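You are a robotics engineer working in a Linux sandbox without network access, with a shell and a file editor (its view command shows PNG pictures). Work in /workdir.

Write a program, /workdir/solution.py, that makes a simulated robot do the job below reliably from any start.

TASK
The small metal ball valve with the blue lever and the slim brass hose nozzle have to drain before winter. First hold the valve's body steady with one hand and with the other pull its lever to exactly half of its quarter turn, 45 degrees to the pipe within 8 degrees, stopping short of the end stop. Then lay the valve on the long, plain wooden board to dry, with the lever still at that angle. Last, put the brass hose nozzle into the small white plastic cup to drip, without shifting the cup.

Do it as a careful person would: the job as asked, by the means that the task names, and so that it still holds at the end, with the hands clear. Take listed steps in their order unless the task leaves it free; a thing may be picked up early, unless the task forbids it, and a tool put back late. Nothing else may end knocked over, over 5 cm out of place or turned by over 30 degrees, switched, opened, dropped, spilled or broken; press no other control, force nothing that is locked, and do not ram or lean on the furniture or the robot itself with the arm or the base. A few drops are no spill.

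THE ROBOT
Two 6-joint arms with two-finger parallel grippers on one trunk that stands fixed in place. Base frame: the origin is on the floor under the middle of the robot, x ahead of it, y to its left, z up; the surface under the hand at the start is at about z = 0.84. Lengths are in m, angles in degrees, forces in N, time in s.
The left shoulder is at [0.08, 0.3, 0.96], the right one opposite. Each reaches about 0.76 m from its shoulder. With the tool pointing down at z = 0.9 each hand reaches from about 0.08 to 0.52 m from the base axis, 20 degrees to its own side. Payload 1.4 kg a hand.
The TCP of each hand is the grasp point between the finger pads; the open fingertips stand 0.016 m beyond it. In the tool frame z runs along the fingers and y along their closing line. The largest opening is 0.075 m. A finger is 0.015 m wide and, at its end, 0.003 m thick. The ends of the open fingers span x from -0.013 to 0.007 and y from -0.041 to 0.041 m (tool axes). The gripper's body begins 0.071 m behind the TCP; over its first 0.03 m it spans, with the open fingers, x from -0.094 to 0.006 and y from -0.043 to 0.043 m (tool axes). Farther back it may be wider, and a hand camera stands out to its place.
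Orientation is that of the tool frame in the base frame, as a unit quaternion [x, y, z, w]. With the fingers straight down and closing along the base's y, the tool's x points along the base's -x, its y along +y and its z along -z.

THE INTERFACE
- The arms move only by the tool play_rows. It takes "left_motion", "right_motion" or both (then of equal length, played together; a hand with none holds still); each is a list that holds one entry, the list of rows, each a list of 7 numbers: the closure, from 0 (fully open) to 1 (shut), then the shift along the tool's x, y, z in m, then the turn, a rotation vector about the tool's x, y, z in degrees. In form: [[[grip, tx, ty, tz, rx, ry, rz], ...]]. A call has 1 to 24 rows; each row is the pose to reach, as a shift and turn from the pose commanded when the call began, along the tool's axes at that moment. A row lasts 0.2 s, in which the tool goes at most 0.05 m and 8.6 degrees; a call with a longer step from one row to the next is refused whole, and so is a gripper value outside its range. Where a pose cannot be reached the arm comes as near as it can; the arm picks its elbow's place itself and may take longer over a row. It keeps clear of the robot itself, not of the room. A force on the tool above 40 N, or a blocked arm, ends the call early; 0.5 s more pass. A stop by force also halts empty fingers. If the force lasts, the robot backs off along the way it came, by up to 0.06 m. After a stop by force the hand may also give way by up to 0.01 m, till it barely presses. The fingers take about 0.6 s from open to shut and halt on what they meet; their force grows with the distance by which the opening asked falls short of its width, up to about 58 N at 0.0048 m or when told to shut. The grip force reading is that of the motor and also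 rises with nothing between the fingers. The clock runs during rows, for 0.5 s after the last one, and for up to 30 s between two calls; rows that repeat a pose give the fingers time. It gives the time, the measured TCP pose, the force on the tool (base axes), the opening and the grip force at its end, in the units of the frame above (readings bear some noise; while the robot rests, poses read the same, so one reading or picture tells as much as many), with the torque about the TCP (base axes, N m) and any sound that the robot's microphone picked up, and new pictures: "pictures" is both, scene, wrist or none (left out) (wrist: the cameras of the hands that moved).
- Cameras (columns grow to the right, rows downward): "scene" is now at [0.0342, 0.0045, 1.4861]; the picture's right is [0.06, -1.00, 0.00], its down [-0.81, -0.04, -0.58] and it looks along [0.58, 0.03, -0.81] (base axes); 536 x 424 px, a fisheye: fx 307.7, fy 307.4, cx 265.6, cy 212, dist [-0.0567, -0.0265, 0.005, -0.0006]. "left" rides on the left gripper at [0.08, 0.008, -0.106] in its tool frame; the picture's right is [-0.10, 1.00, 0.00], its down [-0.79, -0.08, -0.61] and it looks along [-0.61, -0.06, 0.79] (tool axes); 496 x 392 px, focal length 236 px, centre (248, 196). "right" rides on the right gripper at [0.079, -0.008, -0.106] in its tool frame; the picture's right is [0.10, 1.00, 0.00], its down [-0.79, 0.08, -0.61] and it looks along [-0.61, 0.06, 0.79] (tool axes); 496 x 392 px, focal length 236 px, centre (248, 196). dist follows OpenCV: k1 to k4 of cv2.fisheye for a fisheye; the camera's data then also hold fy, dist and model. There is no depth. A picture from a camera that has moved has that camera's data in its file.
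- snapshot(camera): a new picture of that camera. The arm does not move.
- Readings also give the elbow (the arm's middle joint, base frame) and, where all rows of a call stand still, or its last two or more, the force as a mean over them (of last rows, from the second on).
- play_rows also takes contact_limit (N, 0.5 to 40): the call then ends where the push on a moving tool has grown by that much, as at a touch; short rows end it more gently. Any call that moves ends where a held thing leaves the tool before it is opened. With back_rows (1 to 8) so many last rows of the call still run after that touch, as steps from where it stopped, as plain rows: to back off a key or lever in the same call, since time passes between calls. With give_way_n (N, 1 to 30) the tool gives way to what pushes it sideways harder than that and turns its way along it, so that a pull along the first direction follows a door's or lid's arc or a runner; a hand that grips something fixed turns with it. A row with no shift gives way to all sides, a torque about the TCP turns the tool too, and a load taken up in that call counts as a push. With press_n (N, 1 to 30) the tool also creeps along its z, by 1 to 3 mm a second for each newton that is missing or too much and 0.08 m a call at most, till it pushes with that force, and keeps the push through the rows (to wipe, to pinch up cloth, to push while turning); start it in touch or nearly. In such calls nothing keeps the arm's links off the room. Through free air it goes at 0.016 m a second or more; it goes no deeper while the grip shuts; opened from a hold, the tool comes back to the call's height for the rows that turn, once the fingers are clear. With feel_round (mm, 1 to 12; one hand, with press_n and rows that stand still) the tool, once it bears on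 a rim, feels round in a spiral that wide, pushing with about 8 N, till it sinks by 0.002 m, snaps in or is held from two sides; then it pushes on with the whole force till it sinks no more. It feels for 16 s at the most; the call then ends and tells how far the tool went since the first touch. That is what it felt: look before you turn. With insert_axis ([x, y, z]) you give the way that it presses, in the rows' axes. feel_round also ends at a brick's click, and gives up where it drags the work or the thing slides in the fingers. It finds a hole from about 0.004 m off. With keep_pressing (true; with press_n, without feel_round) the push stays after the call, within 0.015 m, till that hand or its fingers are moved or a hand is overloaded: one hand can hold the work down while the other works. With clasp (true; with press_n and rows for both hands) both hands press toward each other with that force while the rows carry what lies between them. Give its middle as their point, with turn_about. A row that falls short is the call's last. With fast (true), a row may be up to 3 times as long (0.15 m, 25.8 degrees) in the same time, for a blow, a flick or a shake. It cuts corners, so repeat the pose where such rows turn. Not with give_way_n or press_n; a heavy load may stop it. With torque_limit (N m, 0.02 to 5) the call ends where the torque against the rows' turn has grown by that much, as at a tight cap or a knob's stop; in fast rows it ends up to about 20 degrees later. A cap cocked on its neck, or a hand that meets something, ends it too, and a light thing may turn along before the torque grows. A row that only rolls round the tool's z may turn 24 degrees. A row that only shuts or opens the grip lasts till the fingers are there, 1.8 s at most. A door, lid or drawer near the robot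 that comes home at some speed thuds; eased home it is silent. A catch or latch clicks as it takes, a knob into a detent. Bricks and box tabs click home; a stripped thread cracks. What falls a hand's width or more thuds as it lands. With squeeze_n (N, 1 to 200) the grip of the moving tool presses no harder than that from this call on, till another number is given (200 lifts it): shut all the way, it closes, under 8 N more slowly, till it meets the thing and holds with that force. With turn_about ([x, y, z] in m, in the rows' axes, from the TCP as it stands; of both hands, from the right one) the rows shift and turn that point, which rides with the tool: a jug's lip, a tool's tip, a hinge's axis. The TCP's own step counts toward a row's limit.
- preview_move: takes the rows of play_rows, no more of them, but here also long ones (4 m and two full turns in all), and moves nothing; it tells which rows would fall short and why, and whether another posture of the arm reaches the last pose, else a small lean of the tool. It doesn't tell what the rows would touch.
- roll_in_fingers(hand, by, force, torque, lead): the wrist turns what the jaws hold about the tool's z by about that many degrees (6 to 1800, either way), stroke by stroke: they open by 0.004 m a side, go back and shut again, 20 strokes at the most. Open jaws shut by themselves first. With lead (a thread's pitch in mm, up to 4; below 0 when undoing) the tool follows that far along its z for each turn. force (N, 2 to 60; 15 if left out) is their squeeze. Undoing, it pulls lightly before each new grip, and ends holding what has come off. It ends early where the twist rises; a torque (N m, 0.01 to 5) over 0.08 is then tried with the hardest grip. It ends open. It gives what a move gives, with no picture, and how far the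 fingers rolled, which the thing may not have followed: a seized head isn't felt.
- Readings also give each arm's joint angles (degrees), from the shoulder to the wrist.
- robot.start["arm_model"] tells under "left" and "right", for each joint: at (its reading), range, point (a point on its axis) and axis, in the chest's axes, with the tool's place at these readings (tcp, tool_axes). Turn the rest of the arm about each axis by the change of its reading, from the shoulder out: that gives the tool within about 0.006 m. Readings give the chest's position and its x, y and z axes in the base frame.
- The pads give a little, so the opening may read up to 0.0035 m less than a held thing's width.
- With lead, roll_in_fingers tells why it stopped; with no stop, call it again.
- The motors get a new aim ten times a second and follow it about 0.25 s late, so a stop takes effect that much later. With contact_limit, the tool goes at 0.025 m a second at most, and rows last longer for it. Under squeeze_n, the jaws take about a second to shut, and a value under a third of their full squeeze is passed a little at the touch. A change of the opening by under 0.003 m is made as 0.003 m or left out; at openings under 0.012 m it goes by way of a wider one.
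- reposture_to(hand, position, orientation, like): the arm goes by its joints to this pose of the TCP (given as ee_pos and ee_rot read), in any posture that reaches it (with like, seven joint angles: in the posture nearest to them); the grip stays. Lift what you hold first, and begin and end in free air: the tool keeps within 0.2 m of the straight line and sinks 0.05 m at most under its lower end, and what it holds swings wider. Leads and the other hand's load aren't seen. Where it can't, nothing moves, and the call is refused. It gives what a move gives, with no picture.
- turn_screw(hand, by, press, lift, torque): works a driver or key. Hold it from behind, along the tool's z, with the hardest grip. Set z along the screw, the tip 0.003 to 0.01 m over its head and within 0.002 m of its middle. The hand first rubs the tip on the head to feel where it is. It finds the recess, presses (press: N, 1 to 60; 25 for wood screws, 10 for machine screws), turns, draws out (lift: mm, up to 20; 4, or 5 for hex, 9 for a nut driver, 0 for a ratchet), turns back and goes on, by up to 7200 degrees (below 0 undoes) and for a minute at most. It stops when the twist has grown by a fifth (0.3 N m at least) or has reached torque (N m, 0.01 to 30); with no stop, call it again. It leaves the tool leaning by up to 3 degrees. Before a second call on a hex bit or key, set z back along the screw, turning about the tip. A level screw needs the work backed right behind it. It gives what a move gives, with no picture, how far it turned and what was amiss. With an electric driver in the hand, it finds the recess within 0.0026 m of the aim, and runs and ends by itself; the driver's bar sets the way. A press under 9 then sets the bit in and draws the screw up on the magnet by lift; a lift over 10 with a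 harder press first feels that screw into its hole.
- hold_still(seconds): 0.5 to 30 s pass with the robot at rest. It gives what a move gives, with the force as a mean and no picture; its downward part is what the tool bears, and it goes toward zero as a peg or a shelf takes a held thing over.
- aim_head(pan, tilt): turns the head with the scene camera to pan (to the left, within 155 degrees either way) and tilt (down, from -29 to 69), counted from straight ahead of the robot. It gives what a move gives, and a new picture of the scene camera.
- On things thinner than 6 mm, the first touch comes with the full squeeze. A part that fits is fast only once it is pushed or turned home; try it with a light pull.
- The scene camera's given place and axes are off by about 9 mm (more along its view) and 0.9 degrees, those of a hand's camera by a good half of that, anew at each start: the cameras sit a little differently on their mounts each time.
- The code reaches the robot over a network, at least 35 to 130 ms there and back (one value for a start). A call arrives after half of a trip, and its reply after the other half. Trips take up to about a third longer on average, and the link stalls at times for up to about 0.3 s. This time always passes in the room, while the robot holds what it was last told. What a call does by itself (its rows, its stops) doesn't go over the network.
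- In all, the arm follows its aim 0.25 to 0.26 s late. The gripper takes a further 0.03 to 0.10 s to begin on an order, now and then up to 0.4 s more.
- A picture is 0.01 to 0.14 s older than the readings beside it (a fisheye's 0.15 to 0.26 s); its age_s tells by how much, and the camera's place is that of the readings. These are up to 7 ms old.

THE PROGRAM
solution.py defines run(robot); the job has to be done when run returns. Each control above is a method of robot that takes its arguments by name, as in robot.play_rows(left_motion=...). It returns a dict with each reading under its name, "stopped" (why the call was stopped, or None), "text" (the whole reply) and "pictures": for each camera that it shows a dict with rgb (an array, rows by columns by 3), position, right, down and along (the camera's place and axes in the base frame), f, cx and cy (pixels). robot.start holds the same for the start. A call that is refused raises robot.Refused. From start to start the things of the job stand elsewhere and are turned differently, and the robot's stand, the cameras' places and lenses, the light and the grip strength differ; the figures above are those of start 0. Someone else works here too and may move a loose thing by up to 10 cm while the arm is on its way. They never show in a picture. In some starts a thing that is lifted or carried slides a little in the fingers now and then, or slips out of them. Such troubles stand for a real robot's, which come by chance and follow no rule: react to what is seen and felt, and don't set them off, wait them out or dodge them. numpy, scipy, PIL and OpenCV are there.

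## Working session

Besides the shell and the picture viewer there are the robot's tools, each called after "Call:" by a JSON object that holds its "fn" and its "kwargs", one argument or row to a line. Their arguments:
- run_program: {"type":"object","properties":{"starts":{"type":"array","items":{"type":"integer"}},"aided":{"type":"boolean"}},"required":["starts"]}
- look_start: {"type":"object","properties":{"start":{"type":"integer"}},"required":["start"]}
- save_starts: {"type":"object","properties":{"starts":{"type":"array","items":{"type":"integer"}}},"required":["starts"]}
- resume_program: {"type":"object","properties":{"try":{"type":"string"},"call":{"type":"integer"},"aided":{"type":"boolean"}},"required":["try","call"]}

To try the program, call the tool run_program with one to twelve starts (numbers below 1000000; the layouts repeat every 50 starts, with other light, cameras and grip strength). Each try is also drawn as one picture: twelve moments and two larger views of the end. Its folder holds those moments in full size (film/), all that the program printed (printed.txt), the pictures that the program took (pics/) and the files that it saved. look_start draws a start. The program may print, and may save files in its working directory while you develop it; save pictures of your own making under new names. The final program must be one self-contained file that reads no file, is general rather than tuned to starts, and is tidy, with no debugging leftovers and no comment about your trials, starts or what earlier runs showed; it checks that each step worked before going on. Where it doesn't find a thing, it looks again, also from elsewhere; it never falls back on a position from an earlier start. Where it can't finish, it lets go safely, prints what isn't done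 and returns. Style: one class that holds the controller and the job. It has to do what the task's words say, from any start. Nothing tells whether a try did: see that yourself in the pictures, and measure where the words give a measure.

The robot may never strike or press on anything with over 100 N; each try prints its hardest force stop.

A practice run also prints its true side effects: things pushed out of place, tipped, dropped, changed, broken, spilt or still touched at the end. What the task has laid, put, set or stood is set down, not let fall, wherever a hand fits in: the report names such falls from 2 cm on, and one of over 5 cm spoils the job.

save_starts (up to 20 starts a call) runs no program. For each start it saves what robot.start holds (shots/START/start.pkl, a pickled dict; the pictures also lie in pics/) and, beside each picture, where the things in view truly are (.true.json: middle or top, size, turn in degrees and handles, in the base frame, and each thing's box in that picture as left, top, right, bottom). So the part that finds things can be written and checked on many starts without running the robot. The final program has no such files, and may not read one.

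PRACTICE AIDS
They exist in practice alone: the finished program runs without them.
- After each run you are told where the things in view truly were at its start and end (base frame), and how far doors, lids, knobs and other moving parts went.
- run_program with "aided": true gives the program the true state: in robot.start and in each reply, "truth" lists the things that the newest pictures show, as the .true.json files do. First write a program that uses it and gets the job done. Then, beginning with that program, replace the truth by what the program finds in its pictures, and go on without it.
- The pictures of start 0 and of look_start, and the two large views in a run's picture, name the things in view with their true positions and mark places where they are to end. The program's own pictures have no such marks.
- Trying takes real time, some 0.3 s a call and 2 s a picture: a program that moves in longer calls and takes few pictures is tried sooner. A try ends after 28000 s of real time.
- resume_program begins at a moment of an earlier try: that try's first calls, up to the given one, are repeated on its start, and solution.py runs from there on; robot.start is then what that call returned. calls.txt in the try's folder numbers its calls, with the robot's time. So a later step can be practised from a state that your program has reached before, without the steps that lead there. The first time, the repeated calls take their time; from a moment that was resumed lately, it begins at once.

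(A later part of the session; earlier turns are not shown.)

View /workdir/pics/m.png

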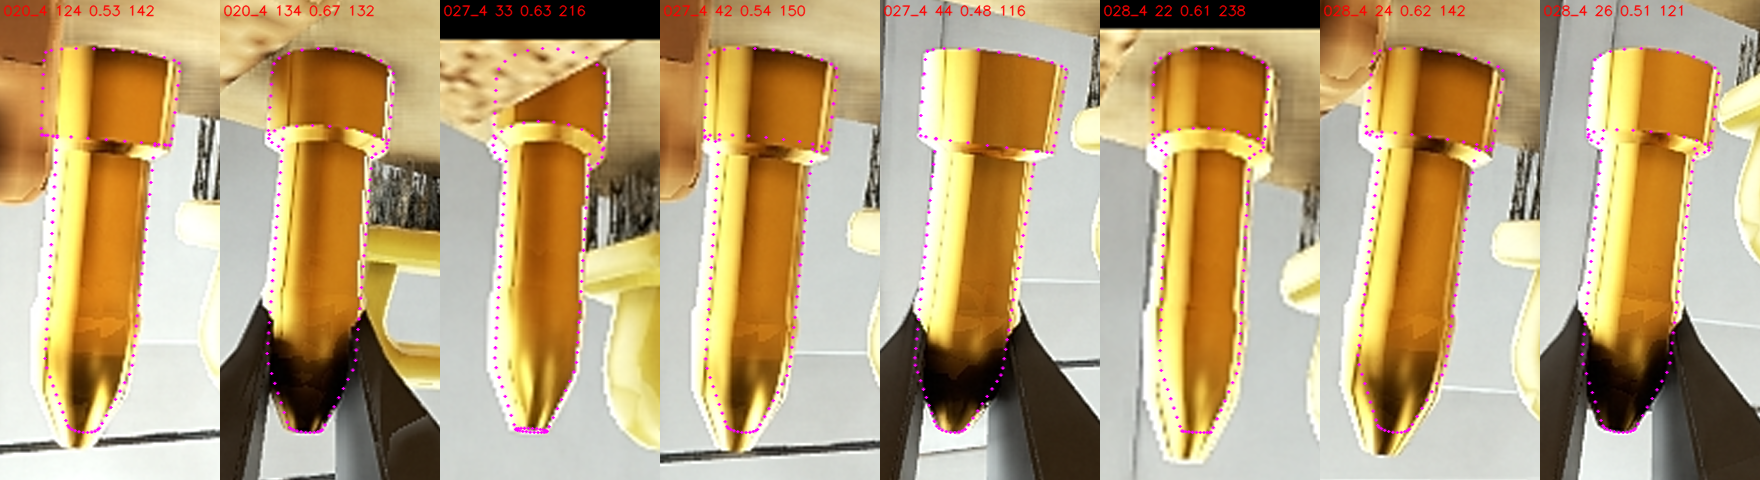

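```bash
cd /workdir && ls && wc -l src/*.py && cat dev/build.sh && cat src/a_head.py src/b_shapes.py
```

```text
dev
pics
runs
shots
solution.py
src
start0
tab.py
truth.py
   74 src/a_head.py
   70 src/b_shapes.py
  191 src/c_vision.py
  101 src/d_arm.py
  757 src/e_job.py
 1193 total
#!/bin/bash
# dev/build.sh [debug file]
cd /workdir; cat src/a_head.py src/b_shapes.py src/c_vision.py src/d_arm.py src/e_job.py "$@" > solution.py
"""Half-close a ball valve, lay it on the board, and stand the hose nozzle in the cup.

Poses are 4 x 4 matrices in metres and angles are degrees; shapes are drawn in millimetres.
Things are found by fitting the outlines of their shapes to the pictures: the head camera
tells roughly where they stand, and the hand cameras guide the last centimetres.
"""
from contextlib import suppress
from functools import lru_cache
from itertools import product
from types import SimpleNamespace

import cv2
import numpy as np
from numpy.linalg import inv, norm
from scipy import ndimage
from scipy.linalg import null_space
from scipy.spatial import ConvexHull
from scipy.spatial.transform import Rotation

TABLE = 0.84
BOARD_TOP = TABLE + 0.02
SIDE = {"left": 1.0, "right": -1.0}


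# ---------------------------------------------------------------- poses

def frame(place=(0, 0, 0), axes=np.eye(3)):
    """Pose from a place and axes; either may be a stack."""
    place, axes = np.asarray(place, float), np.asarray(axes, float)
    pose = np.zeros(np.broadcast_shapes(place.shape[:-1], axes.shape[:-2]) + (4, 4))
    pose[..., :3, :3], pose[..., :3, 3], pose[..., 3, 3] = axes, place, 1
    return pose


def shift(x=0.0, y=0.0, z=0.0):
    return frame(np.stack(np.broadcast_arrays(x, y, z), -1))


def turn(axis, angle):
    vectors = np.asarray(angle, float)[..., None] * np.eye(3)["xyz".index(axis)]
    axes = Rotation.from_rotvec(vectors.reshape(-1, 3), degrees=True).as_matrix()
    return frame(axes=axes.reshape(np.shape(angle) + (3, 3)))


def tool(heading, tilt):
    """Hand with its fingers down, then raised by tilt toward the heading."""
    return turn("z", heading) @ turn("y", 180 - np.asarray(tilt))


def apply(pose, points):
    moved = np.atleast_2d(points) @ np.swapaxes(pose[..., :3, :3], -1, -2) + pose[..., None, :3, 3]
    return moved[..., 0, :] if np.ndim(points) == 1 else moved


def rotation_vector(pose):
    return Rotation.from_matrix(pose[:3, :3]).as_rotvec(degrees=True)


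def from_vectors(place, rotation):
    return frame(place, Rotation.from_rotvec(rotation, degrees=True).as_matrix())


def bearing(vector):
    return np.degrees(np.arctan2(vector[..., 1], vector[..., 0]))


def wrap(angle):
    return (angle + 180) % 360 - 180


def grid(*ranges):
    """All combinations of the values, as one flat array for each range."""
    return [g.ravel() for g in np.meshgrid(*ranges, indexing="ij")]


# ---------------------------------------------------------------- shapes

ROUND = ("cup", "nozzle")


def lathe(*profile, sides=24):
    """Corners of a turned part from (height, radius) pairs."""
    angles = np.arange(sides) * 2 * np.pi / sides
    return np.array([[r * np.cos(a), r * np.sin(a), z] for z, r in profile for a in angles])


def block(xs, ys, zs):
    return np.array(list(product(xs, ys, zs)), float)


def convex_parts(name, lever):
    """Convex parts of a thing, its foot at the origin. The first part bears its colour."""
    if name == "board":
        return [block((-110, 110), (-50, 50), (0, 20))]
    if name == "nozzle":
        return [lathe((14.5, 10.7), (68, 11), (85, 4.3)), lathe((0, 14.2), (15.5, 14.2))]
    if name == "cup":
        return [lathe((0, 35), (60, 36)), lathe((60, 38.7), (66, 38.7)), lathe((65.9, 32), (66.1, 32))]
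    arc = np.radians(np.arange(-90, 91, 15))
    edge = [(14.3, -8), (14.3, 8), *zip(34 + 8 * np.cos(arc), 8 * np.sin(arc))]
    sleeve = np.array([[x, y, z] for x, y in edge for z in (49.2, 51.6)])
    pipe = [lathe((17.5, 15.3), (42.5, 15.3), sides=6), lathe((-17.5, 15.3), (-42.5, 15.3), sides=6),
            lathe((-17.5, 12.5), (-7, 17), (7, 17), (17.5, 12.5)), lathe((-42.6, 7.8), (42.6, 7.8), sides=16)]
    return [apply(turn("z", -lever), sleeve), *(part[:, ::-1] + [0, 0, 17] for part in pipe),
            lathe((30, 6.8), (43.5, 6.8), sides=16), lathe((45.5, 5.5), (51.3, 5.5), sides=12)]


@lru_cache(maxsize=None)
def shape(name, lever=0):
    """Points along all edges of a thing, with what is needed to tell which of them show."""
    parts, rows, planes = convex_parts(name, lever), [], []
    for number, corners in enumerate(parts):
        hull = ConvexHull(corners)
        normals = hull.equations[:, :3]
        planes.append(np.unique(hull.equations.round(5), axis=0) * [1, 1, 1, 0.001])
        for face, side in product(range(len(normals)), range(3)):
            other = hull.neighbors[face, side]
            if other > face and normals[face] @ normals[other] < 0.9995:
                a, b = corners[np.delete(hull.simplices[face], side)]
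                length = norm(b - a)
                count = max(1, round(length / (6 if name == "board" else 2.5)))
                rows += [[*(a + (k + 0.5) / count * (b - a)) / 1000, *(b - a) / length,
                          *normals[face], *normals[other], length / count, number] for k in range(count)]
    rows, corners = np.array(rows), np.vstack(parts) / 1000
    coloured = rows[rows[:, 13] == 0, :3]
    core = (coloured[::len(coloured) // 16] + coloured.mean(0)) / 2
    if name == "board":
        core = block(np.linspace(-95, 95, 9), (-36, -12, 12, 36), (20,)) / 1000
    return dict(name=name, points=rows[:, :3], along=rows[:, 3:6], normals=(rows[:, 6:9], rows[:, 9:12]),
                length=rows[:, 12], coloured=rows[:, 13] == 0, planes=planes, core=core,
                corners=corners, middle=(corners.min(0) + corners.max(0)) / 2,
                size=norm(corners.max(0) - corners.min(0)))


def rolled(angle):
    """The valve, rolled about its pipe."""
    return shift(z=0.017) @ turn("x", angle) @ shift(z=-0.017)


def fallen(name, lever):
    """The ways in which a thing lies after a fall."""
    if name == "valve":
        return list(rolled([-107, 103, 70] if lever > 10 else [-105, 105]))
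    return [shift(-0.042, 0, 0.016) @ turn("y", 98)] if name == "nozzle" else []
```

```bash
cd /workdir && cat src/c_vision.py
```

```text
# ---------------------------------------------------------------- pictures

# How far a fit may stray from its guess: along and about the base's x, y and z.
FLAT = (0.01, 0.01, 0.003, 1, 1, 10)
LOOSE = (0.015, 0.015, 0.015, 4, 4, 8)
NEAR = (0.008, 0.008, 0.008, 1.5, 1.5, 3)
TIGHT = (0.003, 0.003, 0.003, 3, 3, 3)


def camera_pose(picture):
    axes = np.column_stack([picture["right"], picture["down"], picture["along"]])
    return frame(picture["position"], Rotation.from_matrix(axes).as_matrix())


def prepare(picture):
    """Adds the camera's pose and, for each thing, how well each pixel has its colour."""
    rgb, pose = picture["rgb"].astype(np.float32) / 255, camera_pose(picture)
    lab = cv2.cvtColor(rgb, cv2.COLOR_RGB2Lab)
    red, green, blue = cv2.split(cv2.GaussianBlur(rgb, (0, 0), 0.7))
    warmth, redness = (red - blue) / (red + blue + 0.04), (red - green) / (red + green + 0.04)
    warmth -= np.percentile(warmth[red > 0.25], 25).clip(-0.08, 0.08)
    table = block(np.linspace(0.4, 0.7, 20), np.linspace(-0.3, 0.15, 30), [TABLE])
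    table = project(picture, apply(inv(pose), table))
    wood = sample(redness, table)[sample(warmth, table) > 0.04]
    redness -= np.median(wood) if len(wood) else 0
    pattern = norm(cv2.morphologyEx(cv2.blur(lab, (3, 3)), cv2.MORPH_GRADIENT, np.ones((5, 5))), axis=-1)
    board = np.minimum.reduce([(redness / 0.015 - 0.6).clip(0.52), 3.5 - redness / 0.04,
                               warmth / 0.04 - 1, 3 - pattern / 6])
    colours = dict(valve=(-warmth - 0.03) / 0.08, nozzle=(warmth - 0.4) / 0.25,
                   cup=np.minimum(2.2 - abs(warmth - 0.03) / 0.06, red / 0.15 - 1),
                   board=cv2.morphologyEx(board, cv2.MORPH_OPEN, np.ones((5, 5))))
    tints = dict(valve=(0, 0, -1), nozzle=(-0.25, 0.25, 1))  # how they differ from what is around them, in Lab
    if "dist" not in picture:  # a hand camera often sees the lever edge-on, and glare on the nozzle
        colours["valve"] = colours["valve"].clip(0.7)
        del tints["nozzle"]
    return dict(picture, pose=pose, lab=lab, slopes={}, free=np.ones_like(red), tints=tints,
                colour={name: match.clip(0, 1) for name, match in colours.items()})


def only_changes(picture, earlier):
    """The picture, with the colours of the valve and the nozzle only near what has changed since."""
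    now, then = (np.log(cv2.GaussianBlur(np.float32(p["rgb"]), (0, 0), 1) + 20) for p in (picture, earlier))
    here, there = (project(p, apply(inv(camera_pose(p)), [0.55, 0, TABLE])) for p in (picture, earlier))
    then = ndimage.shift(then, [*(here - there)[::-1], 0], order=1, mode="nearest")
    then += np.median((now - then)[then.min(-1) > 4.4], axis=0)
    around = np.ones((5, 5))
    change = norm(now - now.clip(cv2.erode(then, around), cv2.dilate(then, around)), axis=-1)
    share = cv2.blur(np.float32(change > 0.15), (15, 15))
    near = ndimage.maximum_filter((share / 0.25 - 1).clip(0, 1), 21)
    return dict(picture, colour=dict(valve=near, nozzle=near * picture["colour"]["nozzle"]))


def project(picture, points):
    """Pixels of points that are given in the camera's frame."""
    flat = points[..., :2] / np.maximum(points[..., 2:], 1e-3)
    if "dist" in picture:
        radius = np.maximum(norm(flat, axis=-1, keepdims=True), 1e-9)
        angle = np.arctan(radius)
        flat = flat * angle * np.polyval([*picture["dist"][::-1], 1], angle ** 2) / radius
    return flat * [picture["f"], picture.get("fy", picture["f"])] + [picture["cx"] - 0.5, picture["cy"] - 0.5]


def sample(image, pixels):
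    table = pixels.reshape(-1, pixels.shape[-2], 2).astype(np.float32)
    return cv2.remap(image, table, None, cv2.INTER_LINEAR).reshape(pixels.shape[:-1] + image.shape[2:])


def outline(picture, model, pose):
    """Edge points that show at this pose (camera frame): place, pixel, outward normal, tinted, weight."""
    eye = inv(pose)[:3, 3]
    first, second = (((eye - model["points"]) * normal).sum(1) > 0 for normal in model["normals"])
    crease = (model["normals"][0] * model["normals"][1]).sum(1) < 0.7
    tinted = model["coloured"] & (model["name"] in picture["tints"])
    shown = np.flatnonzero((first != second) | (crease & first & ~tinted))
    for planes in model["planes"]:
        points = model["points"][shown]
        height = points @ planes[:, :3].T + planes[:, 3] + 0.0003
        rate = (eye - points) @ planes[:, :3].T + 1e-12
        enters = np.where(rate < 0, -height / rate, 0).max(1)
        leaves = np.where(rate >= 0, -height / rate, 1).min(1)
        shown = shown[enters >= leaves]
    points, tinted = model["points"][shown], tinted[shown]
    pixels, ahead, outside = (project(picture, apply(pose, points + 0.001 * step))
                              for step in (0, model["along"][shown], sum(model["normals"])[shown]))
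    length = norm(ahead - pixels, axis=1) + 1e-9
    normals = (ahead - pixels)[:, ::-1] * [1, -1] / length[:, None]
    normals *= np.where(((outside - pixels) * normals).sum(1) < 0, -1, 1)[:, None]
    return points, pixels, normals, tinted, length * model["length"][shown] * np.where(tinted, 2.5, 1)


def edge_evidence(picture, model, pixels, normals, tinted, blur=0.7):
    """Strength of the picture's edges across the normals, and how surely (0 to 1) they run that way."""
    if blur not in picture["slopes"]:
        smooth = cv2.GaussianBlur(picture["lab"], (0, 0), blur)
        picture["slopes"][blur] = [cv2.Sobel(smooth, -1, k, 1 - k, scale=(blur + 0.7) / 11.2) for k in (1, 0)]
    gx, gy = (sample(slope, pixels) for slope in picture["slopes"][blur])
    nx, ny = np.float32(normals[:, :1]), np.float32(normals[:, 1:])
    tint = np.float32(picture["tints"].get(model["name"], (0, 0, 0)))
    across, along = (np.where(tinted, -g @ tint, np.sqrt(np.einsum("...k,...k", g, g)))
                     for g in (gx * nx + gy * ny, gx * ny - gy * nx))
    across = np.maximum(across, 0) * sample(picture["free"], pixels)
    return across, across ** 2 / (across ** 2 + 4 * along ** 2 + 9)


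def match(picture, model, pose, moves=np.zeros((1, 3)), blur=0.7):
    """How well (0 to 1) the picture shows the thing at this pose (camera frame) after each move."""
    points, _, normals, tinted, weight = outline(picture, model, pose)
    if len(moves) > 1:
        every = slice(None, None, len(points) // 60 + 1)
        points, normals, tinted, weight = points[every], normals[every], tinted[every], weight[every]
    pixels = project(picture, apply(pose, points) + moves[:, None])
    seen = np.maximum(sample(picture["free"], pixels) @ weight, 0.6 * weight.sum())
    edges = edge_evidence(picture, model, pixels, normals, tinted, blur)[1] @ weight / seen
    core = project(picture, apply(pose, model["core"]) + moves[:, None])
    free = sample(picture["free"], core)
    colour = ((sample(picture["colour"][model["name"]], core) * free).sum(1) + 1) / (free.sum(1) + 2)
    return edges * np.minimum(1, 0.1 + colour)


def refine(picture, model, pose, prior, spread, reaches):
    """Draws a pose (camera frame) onto the picture's edges, within a spread (base axes) about the prior."""
    axes = np.kron(np.eye(2), (picture["pose"] @ prior)[:3, :3])
    stiffness = axes.T @ np.diag(np.r_[spread[:3], np.radians(spread[3:])] ** -2) @ axes
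    stiffness[5, 5] += 1e5 * (model["name"] in ROUND)
    middle = model["middle"]
    for reach in reaches:
        points, pixels, normals, tinted, weight = outline(picture, model, pose)
        steps = np.linspace(-2 * reach, 2 * reach, 25)
        strength, sure = edge_evidence(picture, model, pixels + steps[:, None, None] * normals, normals, tinted)
        peak = (strength[1:-1] >= strength[:-2]) & (strength[1:-1] > strength[2:])
        appeal = np.sqrt(strength) * sure * np.exp(-0.5 * (steps / reach) ** 2)[:, None]
        best, each = (appeal[1:-1] * peak).argmax(0) + 1, np.arange(len(points))
        low, top, high = (strength[best + k, each] for k in (-1, 0, 1))
        between = np.clip(0.5 * (low - high) / np.minimum(low - 2 * top + high, -1e-6), -0.5, 0.5)
        miss = steps[best] + (steps[1] - steps[0]) * between
        weight = weight * sure[best, each] * peak[best - 1, each] / 12
        nudges = [*np.eye(3), *(np.cross(axis, points - middle) for axis in np.eye(3))]
        slope = np.stack([((project(picture, apply(pose, points + 1e-4 * nudge)) - pixels) * normals).sum(1)
                          for nudge in nudges], 1) * 1e4
        drift = inv(prior) @ pose
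        drift = np.r_[apply(drift, middle) - middle, np.radians(rotation_vector(drift))]
        change = np.zeros(6)
        for _ in range(5):
            trust = weight / ((reach / 2) ** 2 + (miss - slope @ change) ** 2)
            change = np.linalg.solve(slope.T @ (slope * trust[:, None]) + stiffness,
                                     slope.T @ (trust * miss) - stiffness @ drift)
        pose = pose @ from_vectors(middle + change[:3], np.degrees(change[3:])) @ frame(-middle)
    return pose


def search(picture, model, poses, reach, spread, keep=6, normal=(0, 0, 1)):
    """Best match and pose (base frame) of a thing within reach of any of the poses, across a normal."""
    view = inv(picture["pose"])
    pixel = norm(apply(view @ poses[0], model["middle"])) / picture["f"]
    step = max(1.5 * pixel, model["size"] / 30)
    blur = round(max(0.7, 0.6 * step / pixel), 1)
    span = np.arange(-int(reach / step), int(reach / step) + 1) * step
    moves = np.column_stack(grid(span, span)) @ null_space([normal]).T
    found = []
    for pose in poses:
        scores = match(picture, model, view @ pose, moves @ view[:3, :3].T, blur).reshape(len(span), -1)
        peaks = np.flatnonzero(scores == ndimage.maximum_filter(scores, 5))
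        found += [(scores.flat[k], frame(moves[k]) @ pose) for k in peaks]
    reaches = np.geomspace(2.5 * blur, 1.2, 6)
    fits = [refine(picture, model, view @ pose, view @ pose, spread, reaches)
            for _, pose in sorted(found, key=lambda pair: -pair[0])[:keep]]
    score, pose = max(((match(picture, model, fit)[0], fit) for fit in fits), key=lambda pair: pair[0])
    return score, picture["pose"] @ pose


def search_table(picture, model, rests, support):
    """Best match and pose of a thing anywhere on the table, resting in one of the given ways."""
    x, y = grid(np.arange(0.35, 0.85, 0.08), np.arange(-0.4, 0.41, 0.08))
    cells = shift(x, y, support(model["name"], x, y))
    colour = ndimage.maximum_filter(cv2.blur(picture["colour"][model["name"]], (3, 3)), 45)
    likely = sample(colour, project(picture, apply(inv(picture["pose"]) @ cells, model["middle"]))) > 0.5
    poses = [cell @ rest for cell in cells[likely] for rest in rests]
    spread = FLAT if "dist" in picture else LOOSE
    return search(picture, model, poses, 0.044, spread, keep=14) if poses else (0.0, np.eye(4))


def fit_lever(picture, pose):
    """Best match, lever angle and pose (camera frame) of a valve that is about at this pose."""
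    angle = 45
    for span, step in ((51, 6), (6, 2), (2, 1)):
        angles = range(angle - span, angle + span + 1, step)
        fits = [refine(picture, shape("valve", each), pose, pose, TIGHT, (3, 2, 1.2)) for each in angles]
        scores = [match(picture, shape("valve", each), fit)[0] for each, fit in zip(angles, fits)]
        angle, pose = angles[np.argmax(scores)], fits[np.argmax(scores)]
    return max(scores), angle, pose
```

```bash
cd /workdir && cat src/d_arm.py
```

```text
# ---------------------------------------------------------------- arm and hand

LIMITS = np.array([[-140, 140], [-88, 118], [2, 175], [-88, 88], [-88, 88], [-118, 118]])
UPPER_ARM, FOREARM, WRIST, CRANK = 0.264, 0.2522, 0.074, 13.75
FLANGE = np.array([0.044, 0, 0.1663])
FINGERTIPS = np.array([[0.0049, -0.0396, 0.016], [0.0049, 0.0396, 0.016]])
WIDEST = 0.075


def shoulder(hand):
    return np.array([0.06, 0.3 * SIDE[hand], 0.96])


def joints_for(hand, poses):
    """Joint angles for tool poses, and the reach that is left over."""
    x, z = poses[..., :3, 0], poses[..., :3, 2]
    wrist = apply(poses, -FLANGE) - shoulder(hand)
    azimuth = np.radians(bearing(wrist))
    out = np.stack([np.cos(azimuth), np.sin(azimuth), 0 * azimuth], -1)
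    swing = np.arcsin((z * np.cross([0, 0, 1], out)).sum(-1).clip(-1, 1))
    pitch = np.arctan2((z * out).sum(-1), z[..., 2]) % (2 * np.pi)
    ahead = norm(wrist[..., :2], axis=-1) - 0.02 - WRIST * np.sin(pitch)
    above = wrist[..., 2] - WRIST * np.cos(pitch)
    span = np.hypot(ahead, above)
    bend = np.arccos(((span ** 2 - UPPER_ARM ** 2 - FOREARM ** 2) / (2 * UPPER_ARM * FOREARM)).clip(-1, 1))
    lift = np.arctan2(ahead, above) - np.arctan2(FOREARM * np.sin(bend), UPPER_ARM + FOREARM * np.cos(bend))
    elbow = bend + np.radians(CRANK)
    unrolled = out * np.cos(pitch)[..., None] - np.sin(pitch)[..., None] * [0, 0, 1]
    roll = np.arctan2((x * np.cross(z, unrolled)).sum(-1), (x * unrolled).sum(-1))
    angles = np.stack([azimuth, lift, elbow, pitch - lift - elbow, swing, roll], -1)
    return np.degrees(angles), UPPER_ARM + FOREARM - span


def poses_for(hand, angles):
    azimuth, lift, elbow, nod, swing, roll = angles.T
    return (frame(shoulder(hand)) @ turn("z", azimuth) @ shift(x=0.02) @ turn("y", lift) @ shift(z=UPPER_ARM)
            @ turn("y", elbow - CRANK) @ shift(z=FOREARM) @ turn("y", nod + CRANK) @ shift(z=WRIST)
            @ turn("x", -swing) @ turn("z", roll) @ frame(FLANGE))


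def eased(hand, pose):
    """A pose near this one at which the arm is neither stretched nor at the end of a joint."""
    inward = (shoulder(hand) - apply(pose, -FLANGE)) * [1, 1, 0]
    pose = frame(inward / norm(inward) * 1.2 * max(0, 0.008 - joints_for(hand, pose)[1])) @ pose
    angles = joints_for(hand, pose[None])[0].clip(LIMITS[:, 0] + 7, LIMITS[:, 1] - 7)
    return poses_for(hand, angles)[0]


def hand_parts(opening):
    """Points all over the hand (tool frame): both fingers, the body, the wrist and the camera."""
    finger = np.array([[x, 500 * opening + y, 16 - back]
                       for back in np.linspace(0, 87, 7) for y in (0, 3 + 0.22 * back)
                       for x in np.linspace(-10 - 0.95 * back, 7, 2 + int(back / 20))])
    body = block(np.linspace(-94, 6, 6), np.linspace(-52, 52, 6), (-75, -105))
    wrist = lathe(*((z, 38) for z in range(-250, -120, 30)), sides=10) - [44, 0, 0]
    camera = np.vstack([block((70, 85, 100), (-22, 0, 22), (-128, -97)), block((25, 48), (-10, 10), (-112,))])
    return [part / 1000 for part in (finger, finger * [1, -1, 1], body, wrist, camera)]


def standoff(grasp, back):
    """The hand drawn back from a grasp, and a little up."""
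    return shift(z=0.3 * back) @ grasp @ shift(z=-back)


def distance_to(name, pose, points):
    """Distance of points from a box or cylinder around a thing."""
    model = shape(name)
    half = model["corners"].max(0) - model["middle"]
    x, y, z = np.moveaxis(abs(apply(inv(pose), points) - model["middle"]), -1, 0)
    sides = [np.hypot(x, y) - half[0]] if name in ROUND else [x - half[0], y - half[1]]
    beyond = np.stack([*sides, z - half[2]])
    return norm(beyond.clip(0), axis=0) + beyond.max(0).clip(None, 0)


def strain(room):
    """Cost that is 0 with a full margin (room 1) and grows steeply as the margin runs out."""
    return (1 - room).clip(0) ** 2 + 10 * (0.15 - room).clip(0)


def camera_offset(picture, camera):
    """How far a hand's camera sits from its given place, judged by the dark tips of the open fingers.

    None where they do not stand out against a bright ground.
    """
    across = []
    for u, v in project(picture, apply(inv(camera), FINGERTIPS)).round().astype(int):
        patch = picture["lab"][v - 22:v + 45, u - 40:u + 41, 0]
        ground = np.median(patch[:10])
        patch = cv2.resize(patch, None, fx=4, fy=4, interpolation=cv2.INTER_CUBIC)
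        dark, _ = ndimage.label(patch < ground / 2 + 7.5)
        rows, columns = np.nonzero(dark == np.bincount(dark[-8:].ravel(), minlength=2)[1:].argmax() + 1)
        if ground < 55 or not len(rows) or rows.min() < 8:
            return None
        apex = columns[rows < rows.min() + 8].mean() + 0.5
        right, down = apex / 4 + u - 40 - picture["cx"], rows.min() / 4 + v - 22 - picture["cy"]
        ray = camera[:3, :3] @ [right, down, picture["f"]]
        across.append(np.eye(3) - np.outer(ray, ray) / (ray @ ray))
    place = np.linalg.solve(sum(across), sum(a @ tip for a, tip in zip(across, FINGERTIPS)))
    offset = place - camera[:3, 3]
    return offset if norm(offset) < 0.02 and norm(across[0] @ (FINGERTIPS[0] - place)) < 0.0015 else None
```

```bash
cd /workdir && sed -n 1,400p src/e_job.py
```

```text
# ---------------------------------------------------------------- the job

LEVER_GOAL = 45
PINCH = shift(0.032, 0, 0.06) @ tool(0, -64)       # the hand on the lever, in the lever's frame
SWEEP = np.array([*turn("z", (10, -25, -63)) @ PINCH, *turn("z", (0, -LEVER_GOAL)) @ PINCH @ shift(z=-0.065)])
SURE = {"valve": 0.36, "board": 0.42, "nozzle": 0.32, "cup": 0.46}
DETOUR = 3.0                                       # cost of setting a thing down to take it anew
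HOPELESS = 30.0


class Job:
    """Controller and job. A step that goes wrong raises RuntimeError and is tried again."""

    def __init__(self, robot):
        self.robot, self.reading = robot, robot.start
        self.closure = dict.fromkeys(SIDE, 0.0)
        self.mount = {hand: inv(self.pose(hand)) @ camera_pose(robot.start["pictures"][hand]) for hand in SIDE}
        self.mount_error = dict.fromkeys(SIDE, np.zeros(3))
        self.head_error = np.zeros(3)                  # how far the head camera misplaces things
        self.first_overview = self.overview = None     # the head camera's pictures of the table
        self.things = {}                               # name -> pose of what stands free
        self.load = None                               # the grasp by which a thing is held
        self.failed_grasps = []
        self.entry_costs = {}
        self.lever = 0

    # ------------------------------------------------------------ moving

    def pose(self, hand):
        axes = Rotation.from_quat(self.reading[hand + "_ee_rot"]).as_matrix()
        return frame(self.reading[hand + "_ee_pos"], axes)

    def width(self, hand):
        return self.reading[hand + "_gripper_width"]

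    def holds(self, hand):
        return self.load is not None and self.load.hand == hand

    def gap(self, hand, goal):
        """How far the hand is from a pose; 3 degrees count as a centimetre."""
        miss = inv(self.pose(hand)) @ goal
        return max(norm(miss[:3, 3]), norm(rotation_vector(miss)) / 300)

    def note(self, reading):
        self.reading = reading
        if self.load and self.width(self.load.hand) < self.load.width - 0.005:
            raise RuntimeError(f"the {self.load.name} slipped")
        if reading["stopped"]:
            raise RuntimeError(f"a move was stopped: {reading['stopped']}")

    def play(self, hand, path):
        """Plays one row for each pose. Rows count from the measured pose, which makes up for the sag."""
        origin = self.pose(hand)
        for first in range(0, len(path), 24):
            steps = inv(origin) @ path[first:first + 24]
            rows = [[self.closure[hand], *step[:3, 3].tolist(), *rotation_vector(step).tolist()] for step in steps]
            self.note(self.robot.play_rows(**{hand + "_motion": [rows]}))
            origin = origin @ steps[-1]
            if "out of reach" in self.reading["text"] or self.gap(hand, origin) > 0.04:
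                return

    def reposture(self, hand, goal):
        """Goes to a near pose by the joints, into the posture that the plans reckon with."""
        azimuth, lift, elbow, nod, swing, roll = joints_for(hand, goal)[0].tolist()
        side = SIDE[hand]
        self.note(self.robot.reposture_to(hand=hand, position=goal[:3, 3].tolist(),
                                          orientation=Rotation.from_matrix(goal[:3, :3]).as_quat().tolist(),
                                          like=[-side * azimuth, lift, 0, elbow, nod, 90 + side * swing, -side * roll]))

    def glide(self, hand, goal, step=0.015):
        """Moves in a straight line."""
        start = self.pose(hand)
        change = inv(start) @ goal
        place, rotation = change[:3, 3], rotation_vector(change)
        count = int(max(norm(place) / step, norm(rotation) / 5)) + 1
        self.play(hand, np.array([start @ from_vectors(place * k, rotation * k)
                                  for k in np.arange(1, count + 1) / count]))

    def settle(self, hand, goal, within=0.002):
        """Glides to a pose and works off what the joints' friction leaves over, asking less as it goes on."""
        for leniency in (1, 1, 1, 1.3, 1.7, 2, 2.5, 3):
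            miss = inv(self.pose(hand)) @ goal
            square = norm(rotation_vector(miss)) < 2.5 * leniency
            if square and norm(miss[:3, 3]) < within * leniency:
                return
            self.glide(hand, self.pose(hand) @ frame(miss[:3, 3]) if square else goal)

    def route(self, hand, goal):
        """Poses on the way to a goal, by the joints, over the lowest arch that keeps clear of everything."""
        start, routes = self.pose(hand), []
        for rise in (0, 0.03, 0.06, 0.1, 0.14):
            top = min(start[2, 3], goal[2, 3]) + rise
            corners = [eased(hand, shift(z=top - end[2, 3]) @ end) for end in (start, goal) if top > end[2, 3] + 0.01]
            angles = joints_for(hand, np.array([start, *corners, goal]))[0]
            path = poses_for(hand, np.vstack([np.linspace(a, b, 80) for a, b in zip(angles, angles[1:])]))
            gone = norm(path[::4, :3, 3] - start[:3, 3], axis=1)
            left = norm(path[::4, :3, 3] - goal[:3, 3], axis=1)
            gaps = self.clearance(hand, path[::4], self.width(hand))
            wanted = np.minimum(gaps[0] + gone / 2, gaps[-1] + left / 2).clip(None, 0.035)
            routes.append(((wanted - gaps).max() + rise / 20, path))
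        path = min(routes, key=lambda route: route[0])[1]
        steps = inv(path[:-1]) @ path[1:]
        turns = np.degrees(Rotation.from_matrix(steps[:, :3, :3]).magnitude())
        pace = 0.022 if self.holds(hand) else 0.032
        rows = np.r_[0, np.cumsum(np.maximum(norm(steps[:, :3, 3], axis=1) / pace, turns / 5.5))]
        shares = np.linspace(0, 1, int(rows[-1] * 1.1) + 4)[1:]
        shares -= np.sin(2 * np.pi * shares) / 25
        return path[np.interp(shares * rows[-1], rows, np.arange(len(path))).round().astype(int)]

    def travel(self, hand, goal):
        """Goes to a pose; where the arm cannot follow the route, it takes a new posture and goes on."""
        for _ in range(3):
            self.play(hand, self.route(hand, goal))
            if self.gap(hand, goal) > 0.03:
                self.reposture(hand, eased(hand, shift(z=0.01) @ self.pose(hand)))
            if self.gap(hand, goal) < 0.03:
                return
        raise RuntimeError(f"the {hand} arm does not get where it should")

    def grip(self, hand, opening):
        self.closure[hand] = float(np.clip(1 - opening / WIDEST, 0, 1))
        self.play(hand, np.array([self.pose(hand)] * 4))

    def park(self, hand):
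        """Takes the hand out of the head camera's view; a load stays above the place it came from."""
        home = shift(0.33, 0.36 * SIDE[hand], 1.03) @ tool(0, 10)
        if self.holds(hand):
            home = eased(hand, shift(z=0.08) @ self.load.origin)
        if self.gap(hand, home) > 0.03:
            self.travel(hand, home)

    def lower(self, goal):
        """Lowers the load to about the hand's goal, until something bears it.

        The joints' friction also halts the hand, so the higher it halts, the longer it is pushed on.
        """
        hand, lag = self.load.hand, 0.0
        height = self.pose(hand)[2, 3] - goal[2, 3]
        while lag < min(0.005 + 1.5 * max(0, height + 0.003), 0.045):
            if height < -0.035:
                raise RuntimeError(f"nothing is there to bear the {self.load.name}")
            step = max(0.005, height / 2)
            self.glide(hand, frame(goal[:3, 3] + [0, 0, height - step], self.pose(hand)[:3, :3]), step=0.004)
            sunk = height - (self.pose(hand)[2, 3] - goal[2, 3])
            height, lag = height - sunk, lag + step - sunk if sunk < 0.6 * step else 0.0
        if height > 0.018:
            raise RuntimeError(f"the {self.load.name} does not come down")

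    # ------------------------------------------------------------ seeing

    def model(self, name):
        return shape(name, self.lever if name == "valve" else 0)

    def middle(self, name, pose):
        return apply(pose, self.model(name)["middle"])

    def look(self, camera, subject=None):
        """A new picture, with the hands blanked out, and their load unless it is the subject."""
        picture = prepare(self.robot.snapshot(camera=camera)["pictures"][camera])
        if camera in SIDE:
            picture["tool"] = picture["pose"] @ inv(self.mount[camera])
            picture["pose"] = picture["tool"] @ frame(self.mount_error[camera]) @ self.mount[camera]
            front = np.array([[7, 0, 15], [7, 2, 15], [7, 0, -70], [7, 30, -70]]) / 1000
            front[:, 1] += self.width(camera) / 2
            covers = [apply(picture["tool"], front * [1, side, 1]) for side in (-1, 1)]
        else:
            picture["pose"][:3, 3] -= self.head_error
            covers = [apply(self.pose(hand), part) for hand in SIDE for part in hand_parts(self.width(hand))]
        if self.load and self.load.name != subject:
            covers.append(apply(self.pose(self.load.hand) @ self.load.hold, self.model(self.load.name)["corners"]))
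        for cover in covers:
            pixels = project(picture, apply(inv(picture["pose"]), cover)).round().astype(np.int32)
            cv2.fillConvexPoly(picture["free"], cv2.convexHull(pixels), 0)
        return picture

    def calibrate(self):
        """Finds each hand camera's true place from where it sees the fingertips, in two pictures that agree."""
        for hand, side in SIDE.items():
            offsets, self.closure[hand] = [], 0.0
            for y, heading, tilt in ((0.22, 20, 10), (0.17, 25, 12), (0.25, 0, 15), (0.12, 30, 15), (0.2, 0, 35)):
                self.travel(hand, shift(0.4, y * side, 1.01) @ tool(-heading * side, tilt))
                offset = camera_offset(self.look(hand), self.mount[hand])
                if offset is None:
                    continue
                offsets.append(offset)
                agreeing = [other for other in offsets if norm(other - offset) < 0.0015]
                self.mount_error[hand] = np.median(agreeing if len(agreeing) > 1 else offsets, axis=0)
                if len(agreeing) > 1:
                    break
            self.park(hand)

    def support(self, name, x, y):
        """Height of what bears a thing at this place."""
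        if name not in ("valve", "nozzle") or "board" not in self.things:
            return TABLE + 0 * x
        inside = distance_to("board", self.things["board"], shift(x, y, TABLE + 0.01)[..., :3, 3]) < 0
        return np.where(inside, BOARD_TOP, TABLE)

    def rests(self, name, upset=False):
        """The ways in which a thing may rest at the origin: upright, or upset."""
        if upset:
            return [turn("z", yaw) @ way for way in fallen(name, self.lever) for yaw in range(0, 360, 15)]
        return list(turn("z", {"valve": range(0, 360, 15), "board": range(0, 180, 6)}.get(name, [0])))

    def grounded(self, name, seen):
        """The pose at rest that comes nearest to one that was seen."""
        way = max([np.eye(4), *fallen(name, self.lever)], key=lambda way: way[2, :3] @ seen[2, :3])
        axis = 2 if name == "nozzle" and way[2, 2] < 0.5 else 0
        pose = turn("z", bearing(seen[:3, axis])) @ way
        place = self.middle(name, seen)
        return shift(*(place - self.middle(name, pose))[:2], self.support(name, *place[:2])) @ pose

    def overviews(self):
        """Pictures of the table: from the head, then in turns from the head aimed elsewhere and from a hand."""
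        for hand in SIDE:
            self.park(hand)
        self.note(self.robot.aim_head(pan=0, tilt=42))
        self.overview = self.look("scene")
        self.first_overview = self.first_overview or self.overview
        yield "scene", self.overview
        for hand, side in SIDE.items():
            self.note(self.robot.aim_head(pan=14 * side, tilt=36 - 6 * side))
            yield "scene", self.look("scene")
            if not self.load:
                self.travel(hand, shift(0.4, 0.15 * side, 1.08) @ tool(-25 * side, 25))
                picture = self.look(hand)
                self.park(hand)
                yield hand, picture

    def spot(self, picture, name):
        """Best match and pose of a thing anywhere in a picture."""
        model = self.model(name)
        score, pose = search_table(picture, model, self.rests(name), self.support)
        rival, other, known = 0.0, None, self.things.get(name)
        if name in ("board", "cup"):  # they do not get far
            if known is not None and norm((pose - known)[:2, 3]) > 0.13:
                rival, other = search(picture, model, known @ turn("z", range(-30, 31, 6)), 0.1, FLAT)
                rival *= 1.3
        elif picture is self.overview and score < 1.3 * SURE[name]:  # what is upset lies where something has changed
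            altered = only_changes(picture, self.first_overview)
            rival, other = search_table(altered, model, self.rests(name, upset=True), self.support)
            rival *= 0.9
        return (rival, other) if rival > score else (score, pose)

    def vote(self, name, finds):
        """The pose that the cameras back most strongly, and how strongly. The head's word counts most."""
        def backing(pose):
            near = [(camera, score) for camera, score, other in finds
                    if norm(self.middle(name, other) - self.middle(name, pose)) < 0.06]
            return sum(weight * max([score for by, score in near if by == camera], default=0)
                       for camera, weight in (("scene", 1), ("left", 0.6), ("right", 0.6)))
        pose = max((pose for _, _, pose in finds), key=backing)
        return backing(pose), self.grounded(name, pose)

    def survey(self, *names):
        """Finds things on the table, looking again and from elsewhere until it is sure of them."""
        self.entry_costs.clear()
        finds = {name: [] for name in names if not self.load or name != self.load.name}
        belief = dict.fromkeys(finds, 0.0)
        for camera, picture in self.overviews():
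            for name in [name for name in finds if belief[name] < SURE[name]]:
                finds[name].append((camera, *self.spot(picture, name)))
                belief[name], self.things[name] = self.vote(name, finds[name])
            if all(belief[name] >= SURE[name] for name in finds):
                return
        for name in finds:
            if belief[name] < 0.6 * SURE[name]:
                raise RuntimeError(f"the {name} is not in sight")

    def fit(self, picture, name, guesses, reach, spread=LOOSE):
        """Best match and pose of a thing near a guess, or near any of several."""
        guesses = np.reshape(guesses, (-1, 4, 4))
        ray = self.middle(name, guesses[0]) - picture["pose"][:3, 3]
        steps = int(7 * reach / norm(ray)) + 1
        depths = np.linspace(-0.7, 0.7, 2 * steps + 1)[:, None] * reach * ray / norm(ray)
        guesses = (frame(depths)[:, None] @ guesses).reshape(-1, 4, 4)
        return search(picture, self.model(name), guesses, reach, spread, min(5 + len(guesses) // 5, 20), ray)

    def sight(self, picture, name, guesses, reach=0.015, spread=LOOSE, least=0.28):
        """Pose of a thing that has to show near a guess."""
        score, pose = self.fit(picture, name, guesses, reach, spread)
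        if score < least:
            raise RuntimeError(f"the {name} is not where it was")
        return pose

    def find(self, hand, name):
        """Pose of a thing near its known place, from a hand's camera. It may rest otherwise than thought."""
        picture, known = self.look(hand), self.things[name]
        score, pose = self.fit(picture, name, known, 0.045)
        if score < 0.55:
            x, y, _ = self.middle(name, known)
            rests = shift(x, y, self.support(name, x, y)) @ (self.rests(name) + self.rests(name, upset=True))
            rival, other = self.fit(picture, name, rests, 0.04)
            if 0.9 * rival > score:
                score, pose = rival, other
        if score < 0.35:
            raise RuntimeError(f"the {name} is not where it was")
        return pose

    def relocate(self, name, seen):
        """Puts a thing's place right. A small correction goes for all that the head camera has placed."""
        pose = self.grounded(name, seen)
        change = (self.middle(name, pose) - self.middle(name, self.things[name])) * [1, 1, 0]
        if norm(self.head_error - change) < 0.035 and pose[2, :3] @ self.things[name][2, :3] > 0.9:
            self.head_error = self.head_error - change
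            self.things = {other: frame(change) @ place for other, place in self.things.items()}
        self.things[name] = pose

    def confirm_cup(self):
        """Makes sure with the head camera that nobody has moved the cup."""
        score, pose = self.spot(self.look("scene"), "cup")
        if score > SURE["cup"] and norm((pose - self.things["cup"])[:2, 3]) > 0.025:
            raise RuntimeError("the cup is not where it was")

    def nozzle_in_cup(self):
        """Whether the head camera sees brass in the cup's mouth."""
        self.survey("cup")
        picture = self.overview
        mouth = np.vstack([lathe((66, radius)) for radius in range(4, 28, 3)]) / 1000
        pixels = project(picture, apply(inv(picture["pose"]) @ self.things["cup"], mouth))
        return (sample(picture["colour"]["nozzle"], pixels) > 0.3).mean() > 0.06

    # ------------------------------------------------------------ planning

    def clearance(self, hand, poses, opening, skip=()):
        """Least distance, at each pose, of the hand and its load from the table and the things."""
        cloud = np.vstack(hand_parts(opening))
        if self.holds(hand):
            cloud = np.vstack([cloud, apply(self.load.hold, self.model(self.load.name)["points"][::25])])
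        points = apply(poses, cloud)
        heights = points[..., 2] - TABLE
        if skip:  # the fingers have to come near the table to take or leave a thing
            heights = heights + 0.02 * (norm(cloud, axis=1) < 0.085)
        gaps = [distance_to(name, pose, points) for name, pose in self.things.items() if name not in skip]
        return np.minimum.reduce([heights, *gaps]).min(-1)

    def burden(self, hand, moves, opening, skip=()):
        """Cost of each sequence of poses, by how near it comes to the arm's limits and to things."""
        angles, spare = joints_for(hand, moves)
        room = np.minimum(angles - LIMITS[:, 0], LIMITS[:, 1] - angles)
        room[..., 3::2] *= np.cos(np.radians(angles[..., 4:5])).clip(0.4)  # a swung wrist needs more of these
        cost = strain(room.min((-2, -1)) / 13) + strain(spare.min(-1) / 0.02)
        usable = cost < 8
        if usable.any():
            cost[usable] += 2 * strain(self.clearance(hand, moves[usable], opening, skip).min(-1) / 0.025)
        return np.where(usable, cost, cost + HOPELESS)

    def valve_grasps(self, valve):
        """Grasps of the valve's hexagons, the holds once the jaws have squared it up, and their costs."""
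        roll = np.degrees(np.arctan2(valve[2, 1], valve[2, 2]))
        flat = np.clip(60 * round(roll / 60), -120, 60)
        bank = np.clip(roll - flat, -30, 30)
        end, slant, tilt = grid((-1, 1), range(-35, 36, 5), range(16, 53, 4))
        places = shift(0.031 * end, 0, 0.021 + abs(bank) / 6000)
        grasps = valve @ rolled(bank - roll) @ places @ tool(90 + 90 * end + slant, tilt)
        holds = inv(rolled(-flat) @ places @ tool(90 + 90 * end, tilt))
        cost = (slant / 30) ** 4 + abs(slant) / 100 + ((tilt - 38) / 40) ** 2
        if self.lever > 10:  # the lever stands in the way of these
            cost += HOPELESS * ((end > 0) | (abs(slant) > 20))
        return grasps, holds, rolled(flat), cost, np.where(end < 0, 0, DETOUR)

    def nozzle_grasps(self, hand, nozzle):
        """Grasps of the standing or lying nozzle, the holds that they give, and their costs."""
        if nozzle[2, 2] > 0.5:
            tilt, heading = grid(range(30, 71, 5), range(-90, 91, 10))
            squared = grasps = frame(apply(nozzle, [0, 0, 0.063])) @ tool(heading, tilt)
            rest, cost = np.eye(4), ((tilt - 50) / 40) ** 2
        else:
            tilt, heading, slant = grid(range(-35, 51, 5), (0, 180), range(-40, 41, 10))
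            places = (nozzle @ shift(z=np.where((tilt < -10) & (heading == 0), 0.06, 0.04)))[:, :3, 3]
            places[:, 2] = nozzle[2, 3] + 0.002
            squared = frame(places) @ tool(bearing(nozzle[:3, 2]) + heading, tilt)
            grasps = frame(places) @ tool(bearing(nozzle[:3, 2]) + heading + slant, tilt)
            rest, cost = fallen("nozzle", 0)[0], (tilt.clip(0) / 60) ** 2 + (slant / 30) ** 2
        holds = inv(squared) @ nozzle
        slopes = np.degrees(np.arctan2(-holds[:, 0, 2], -holds[:, 2, 2])).round()
        for slope in slopes[(slopes > 0) & (slopes < 85)]:
            if (hand, slope) not in self.entry_costs:
                self.entry_costs[hand, slope] = self.choose_entry(hand, inv(shift(z=0.063) @ tool(0, slope)))[0]
        onward = np.array([self.entry_costs.get((hand, slope), np.inf) for slope in slopes])
        return grasps, holds, rest, cost, onward.clip(None, DETOUR)

    def choose_grasp(self, name, pose):
        """The best grasp of a thing at this pose. It is direct if the job can go on from it."""
        options = []
        for hand in ("right",) if name == "valve" else SIDE:
            found = self.valve_grasps(pose) if name == "valve" else self.nozzle_grasps(hand, pose)
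            grasps, holds, rest, extra, onward = found
            moves = np.stack([grasps, standoff(grasps, 0.055), shift(z=0.025) @ grasps], 1)
            shunned = sum(1.5 * (norm((grasps - failed) * [1, 1, 1, 8], axis=(1, 2)) < 0.35)
                          for by, failed in self.failed_grasps if by == hand)
            for opening in (WIDEST, 0.052):
                cost = self.burden(hand, moves, opening, skip=(name,)) + extra + onward + shunned
                if opening < WIDEST:
                    cost += 0.3 + 3 * extra
                k = cost.argmin()
                options.append(SimpleNamespace(name=name, hand=hand, cost=cost[k], pose=inv(pose) @ grasps[k],
                                               opening=opening, hold=holds[k], rest=rest, direct=onward[k] < DETOUR))
```

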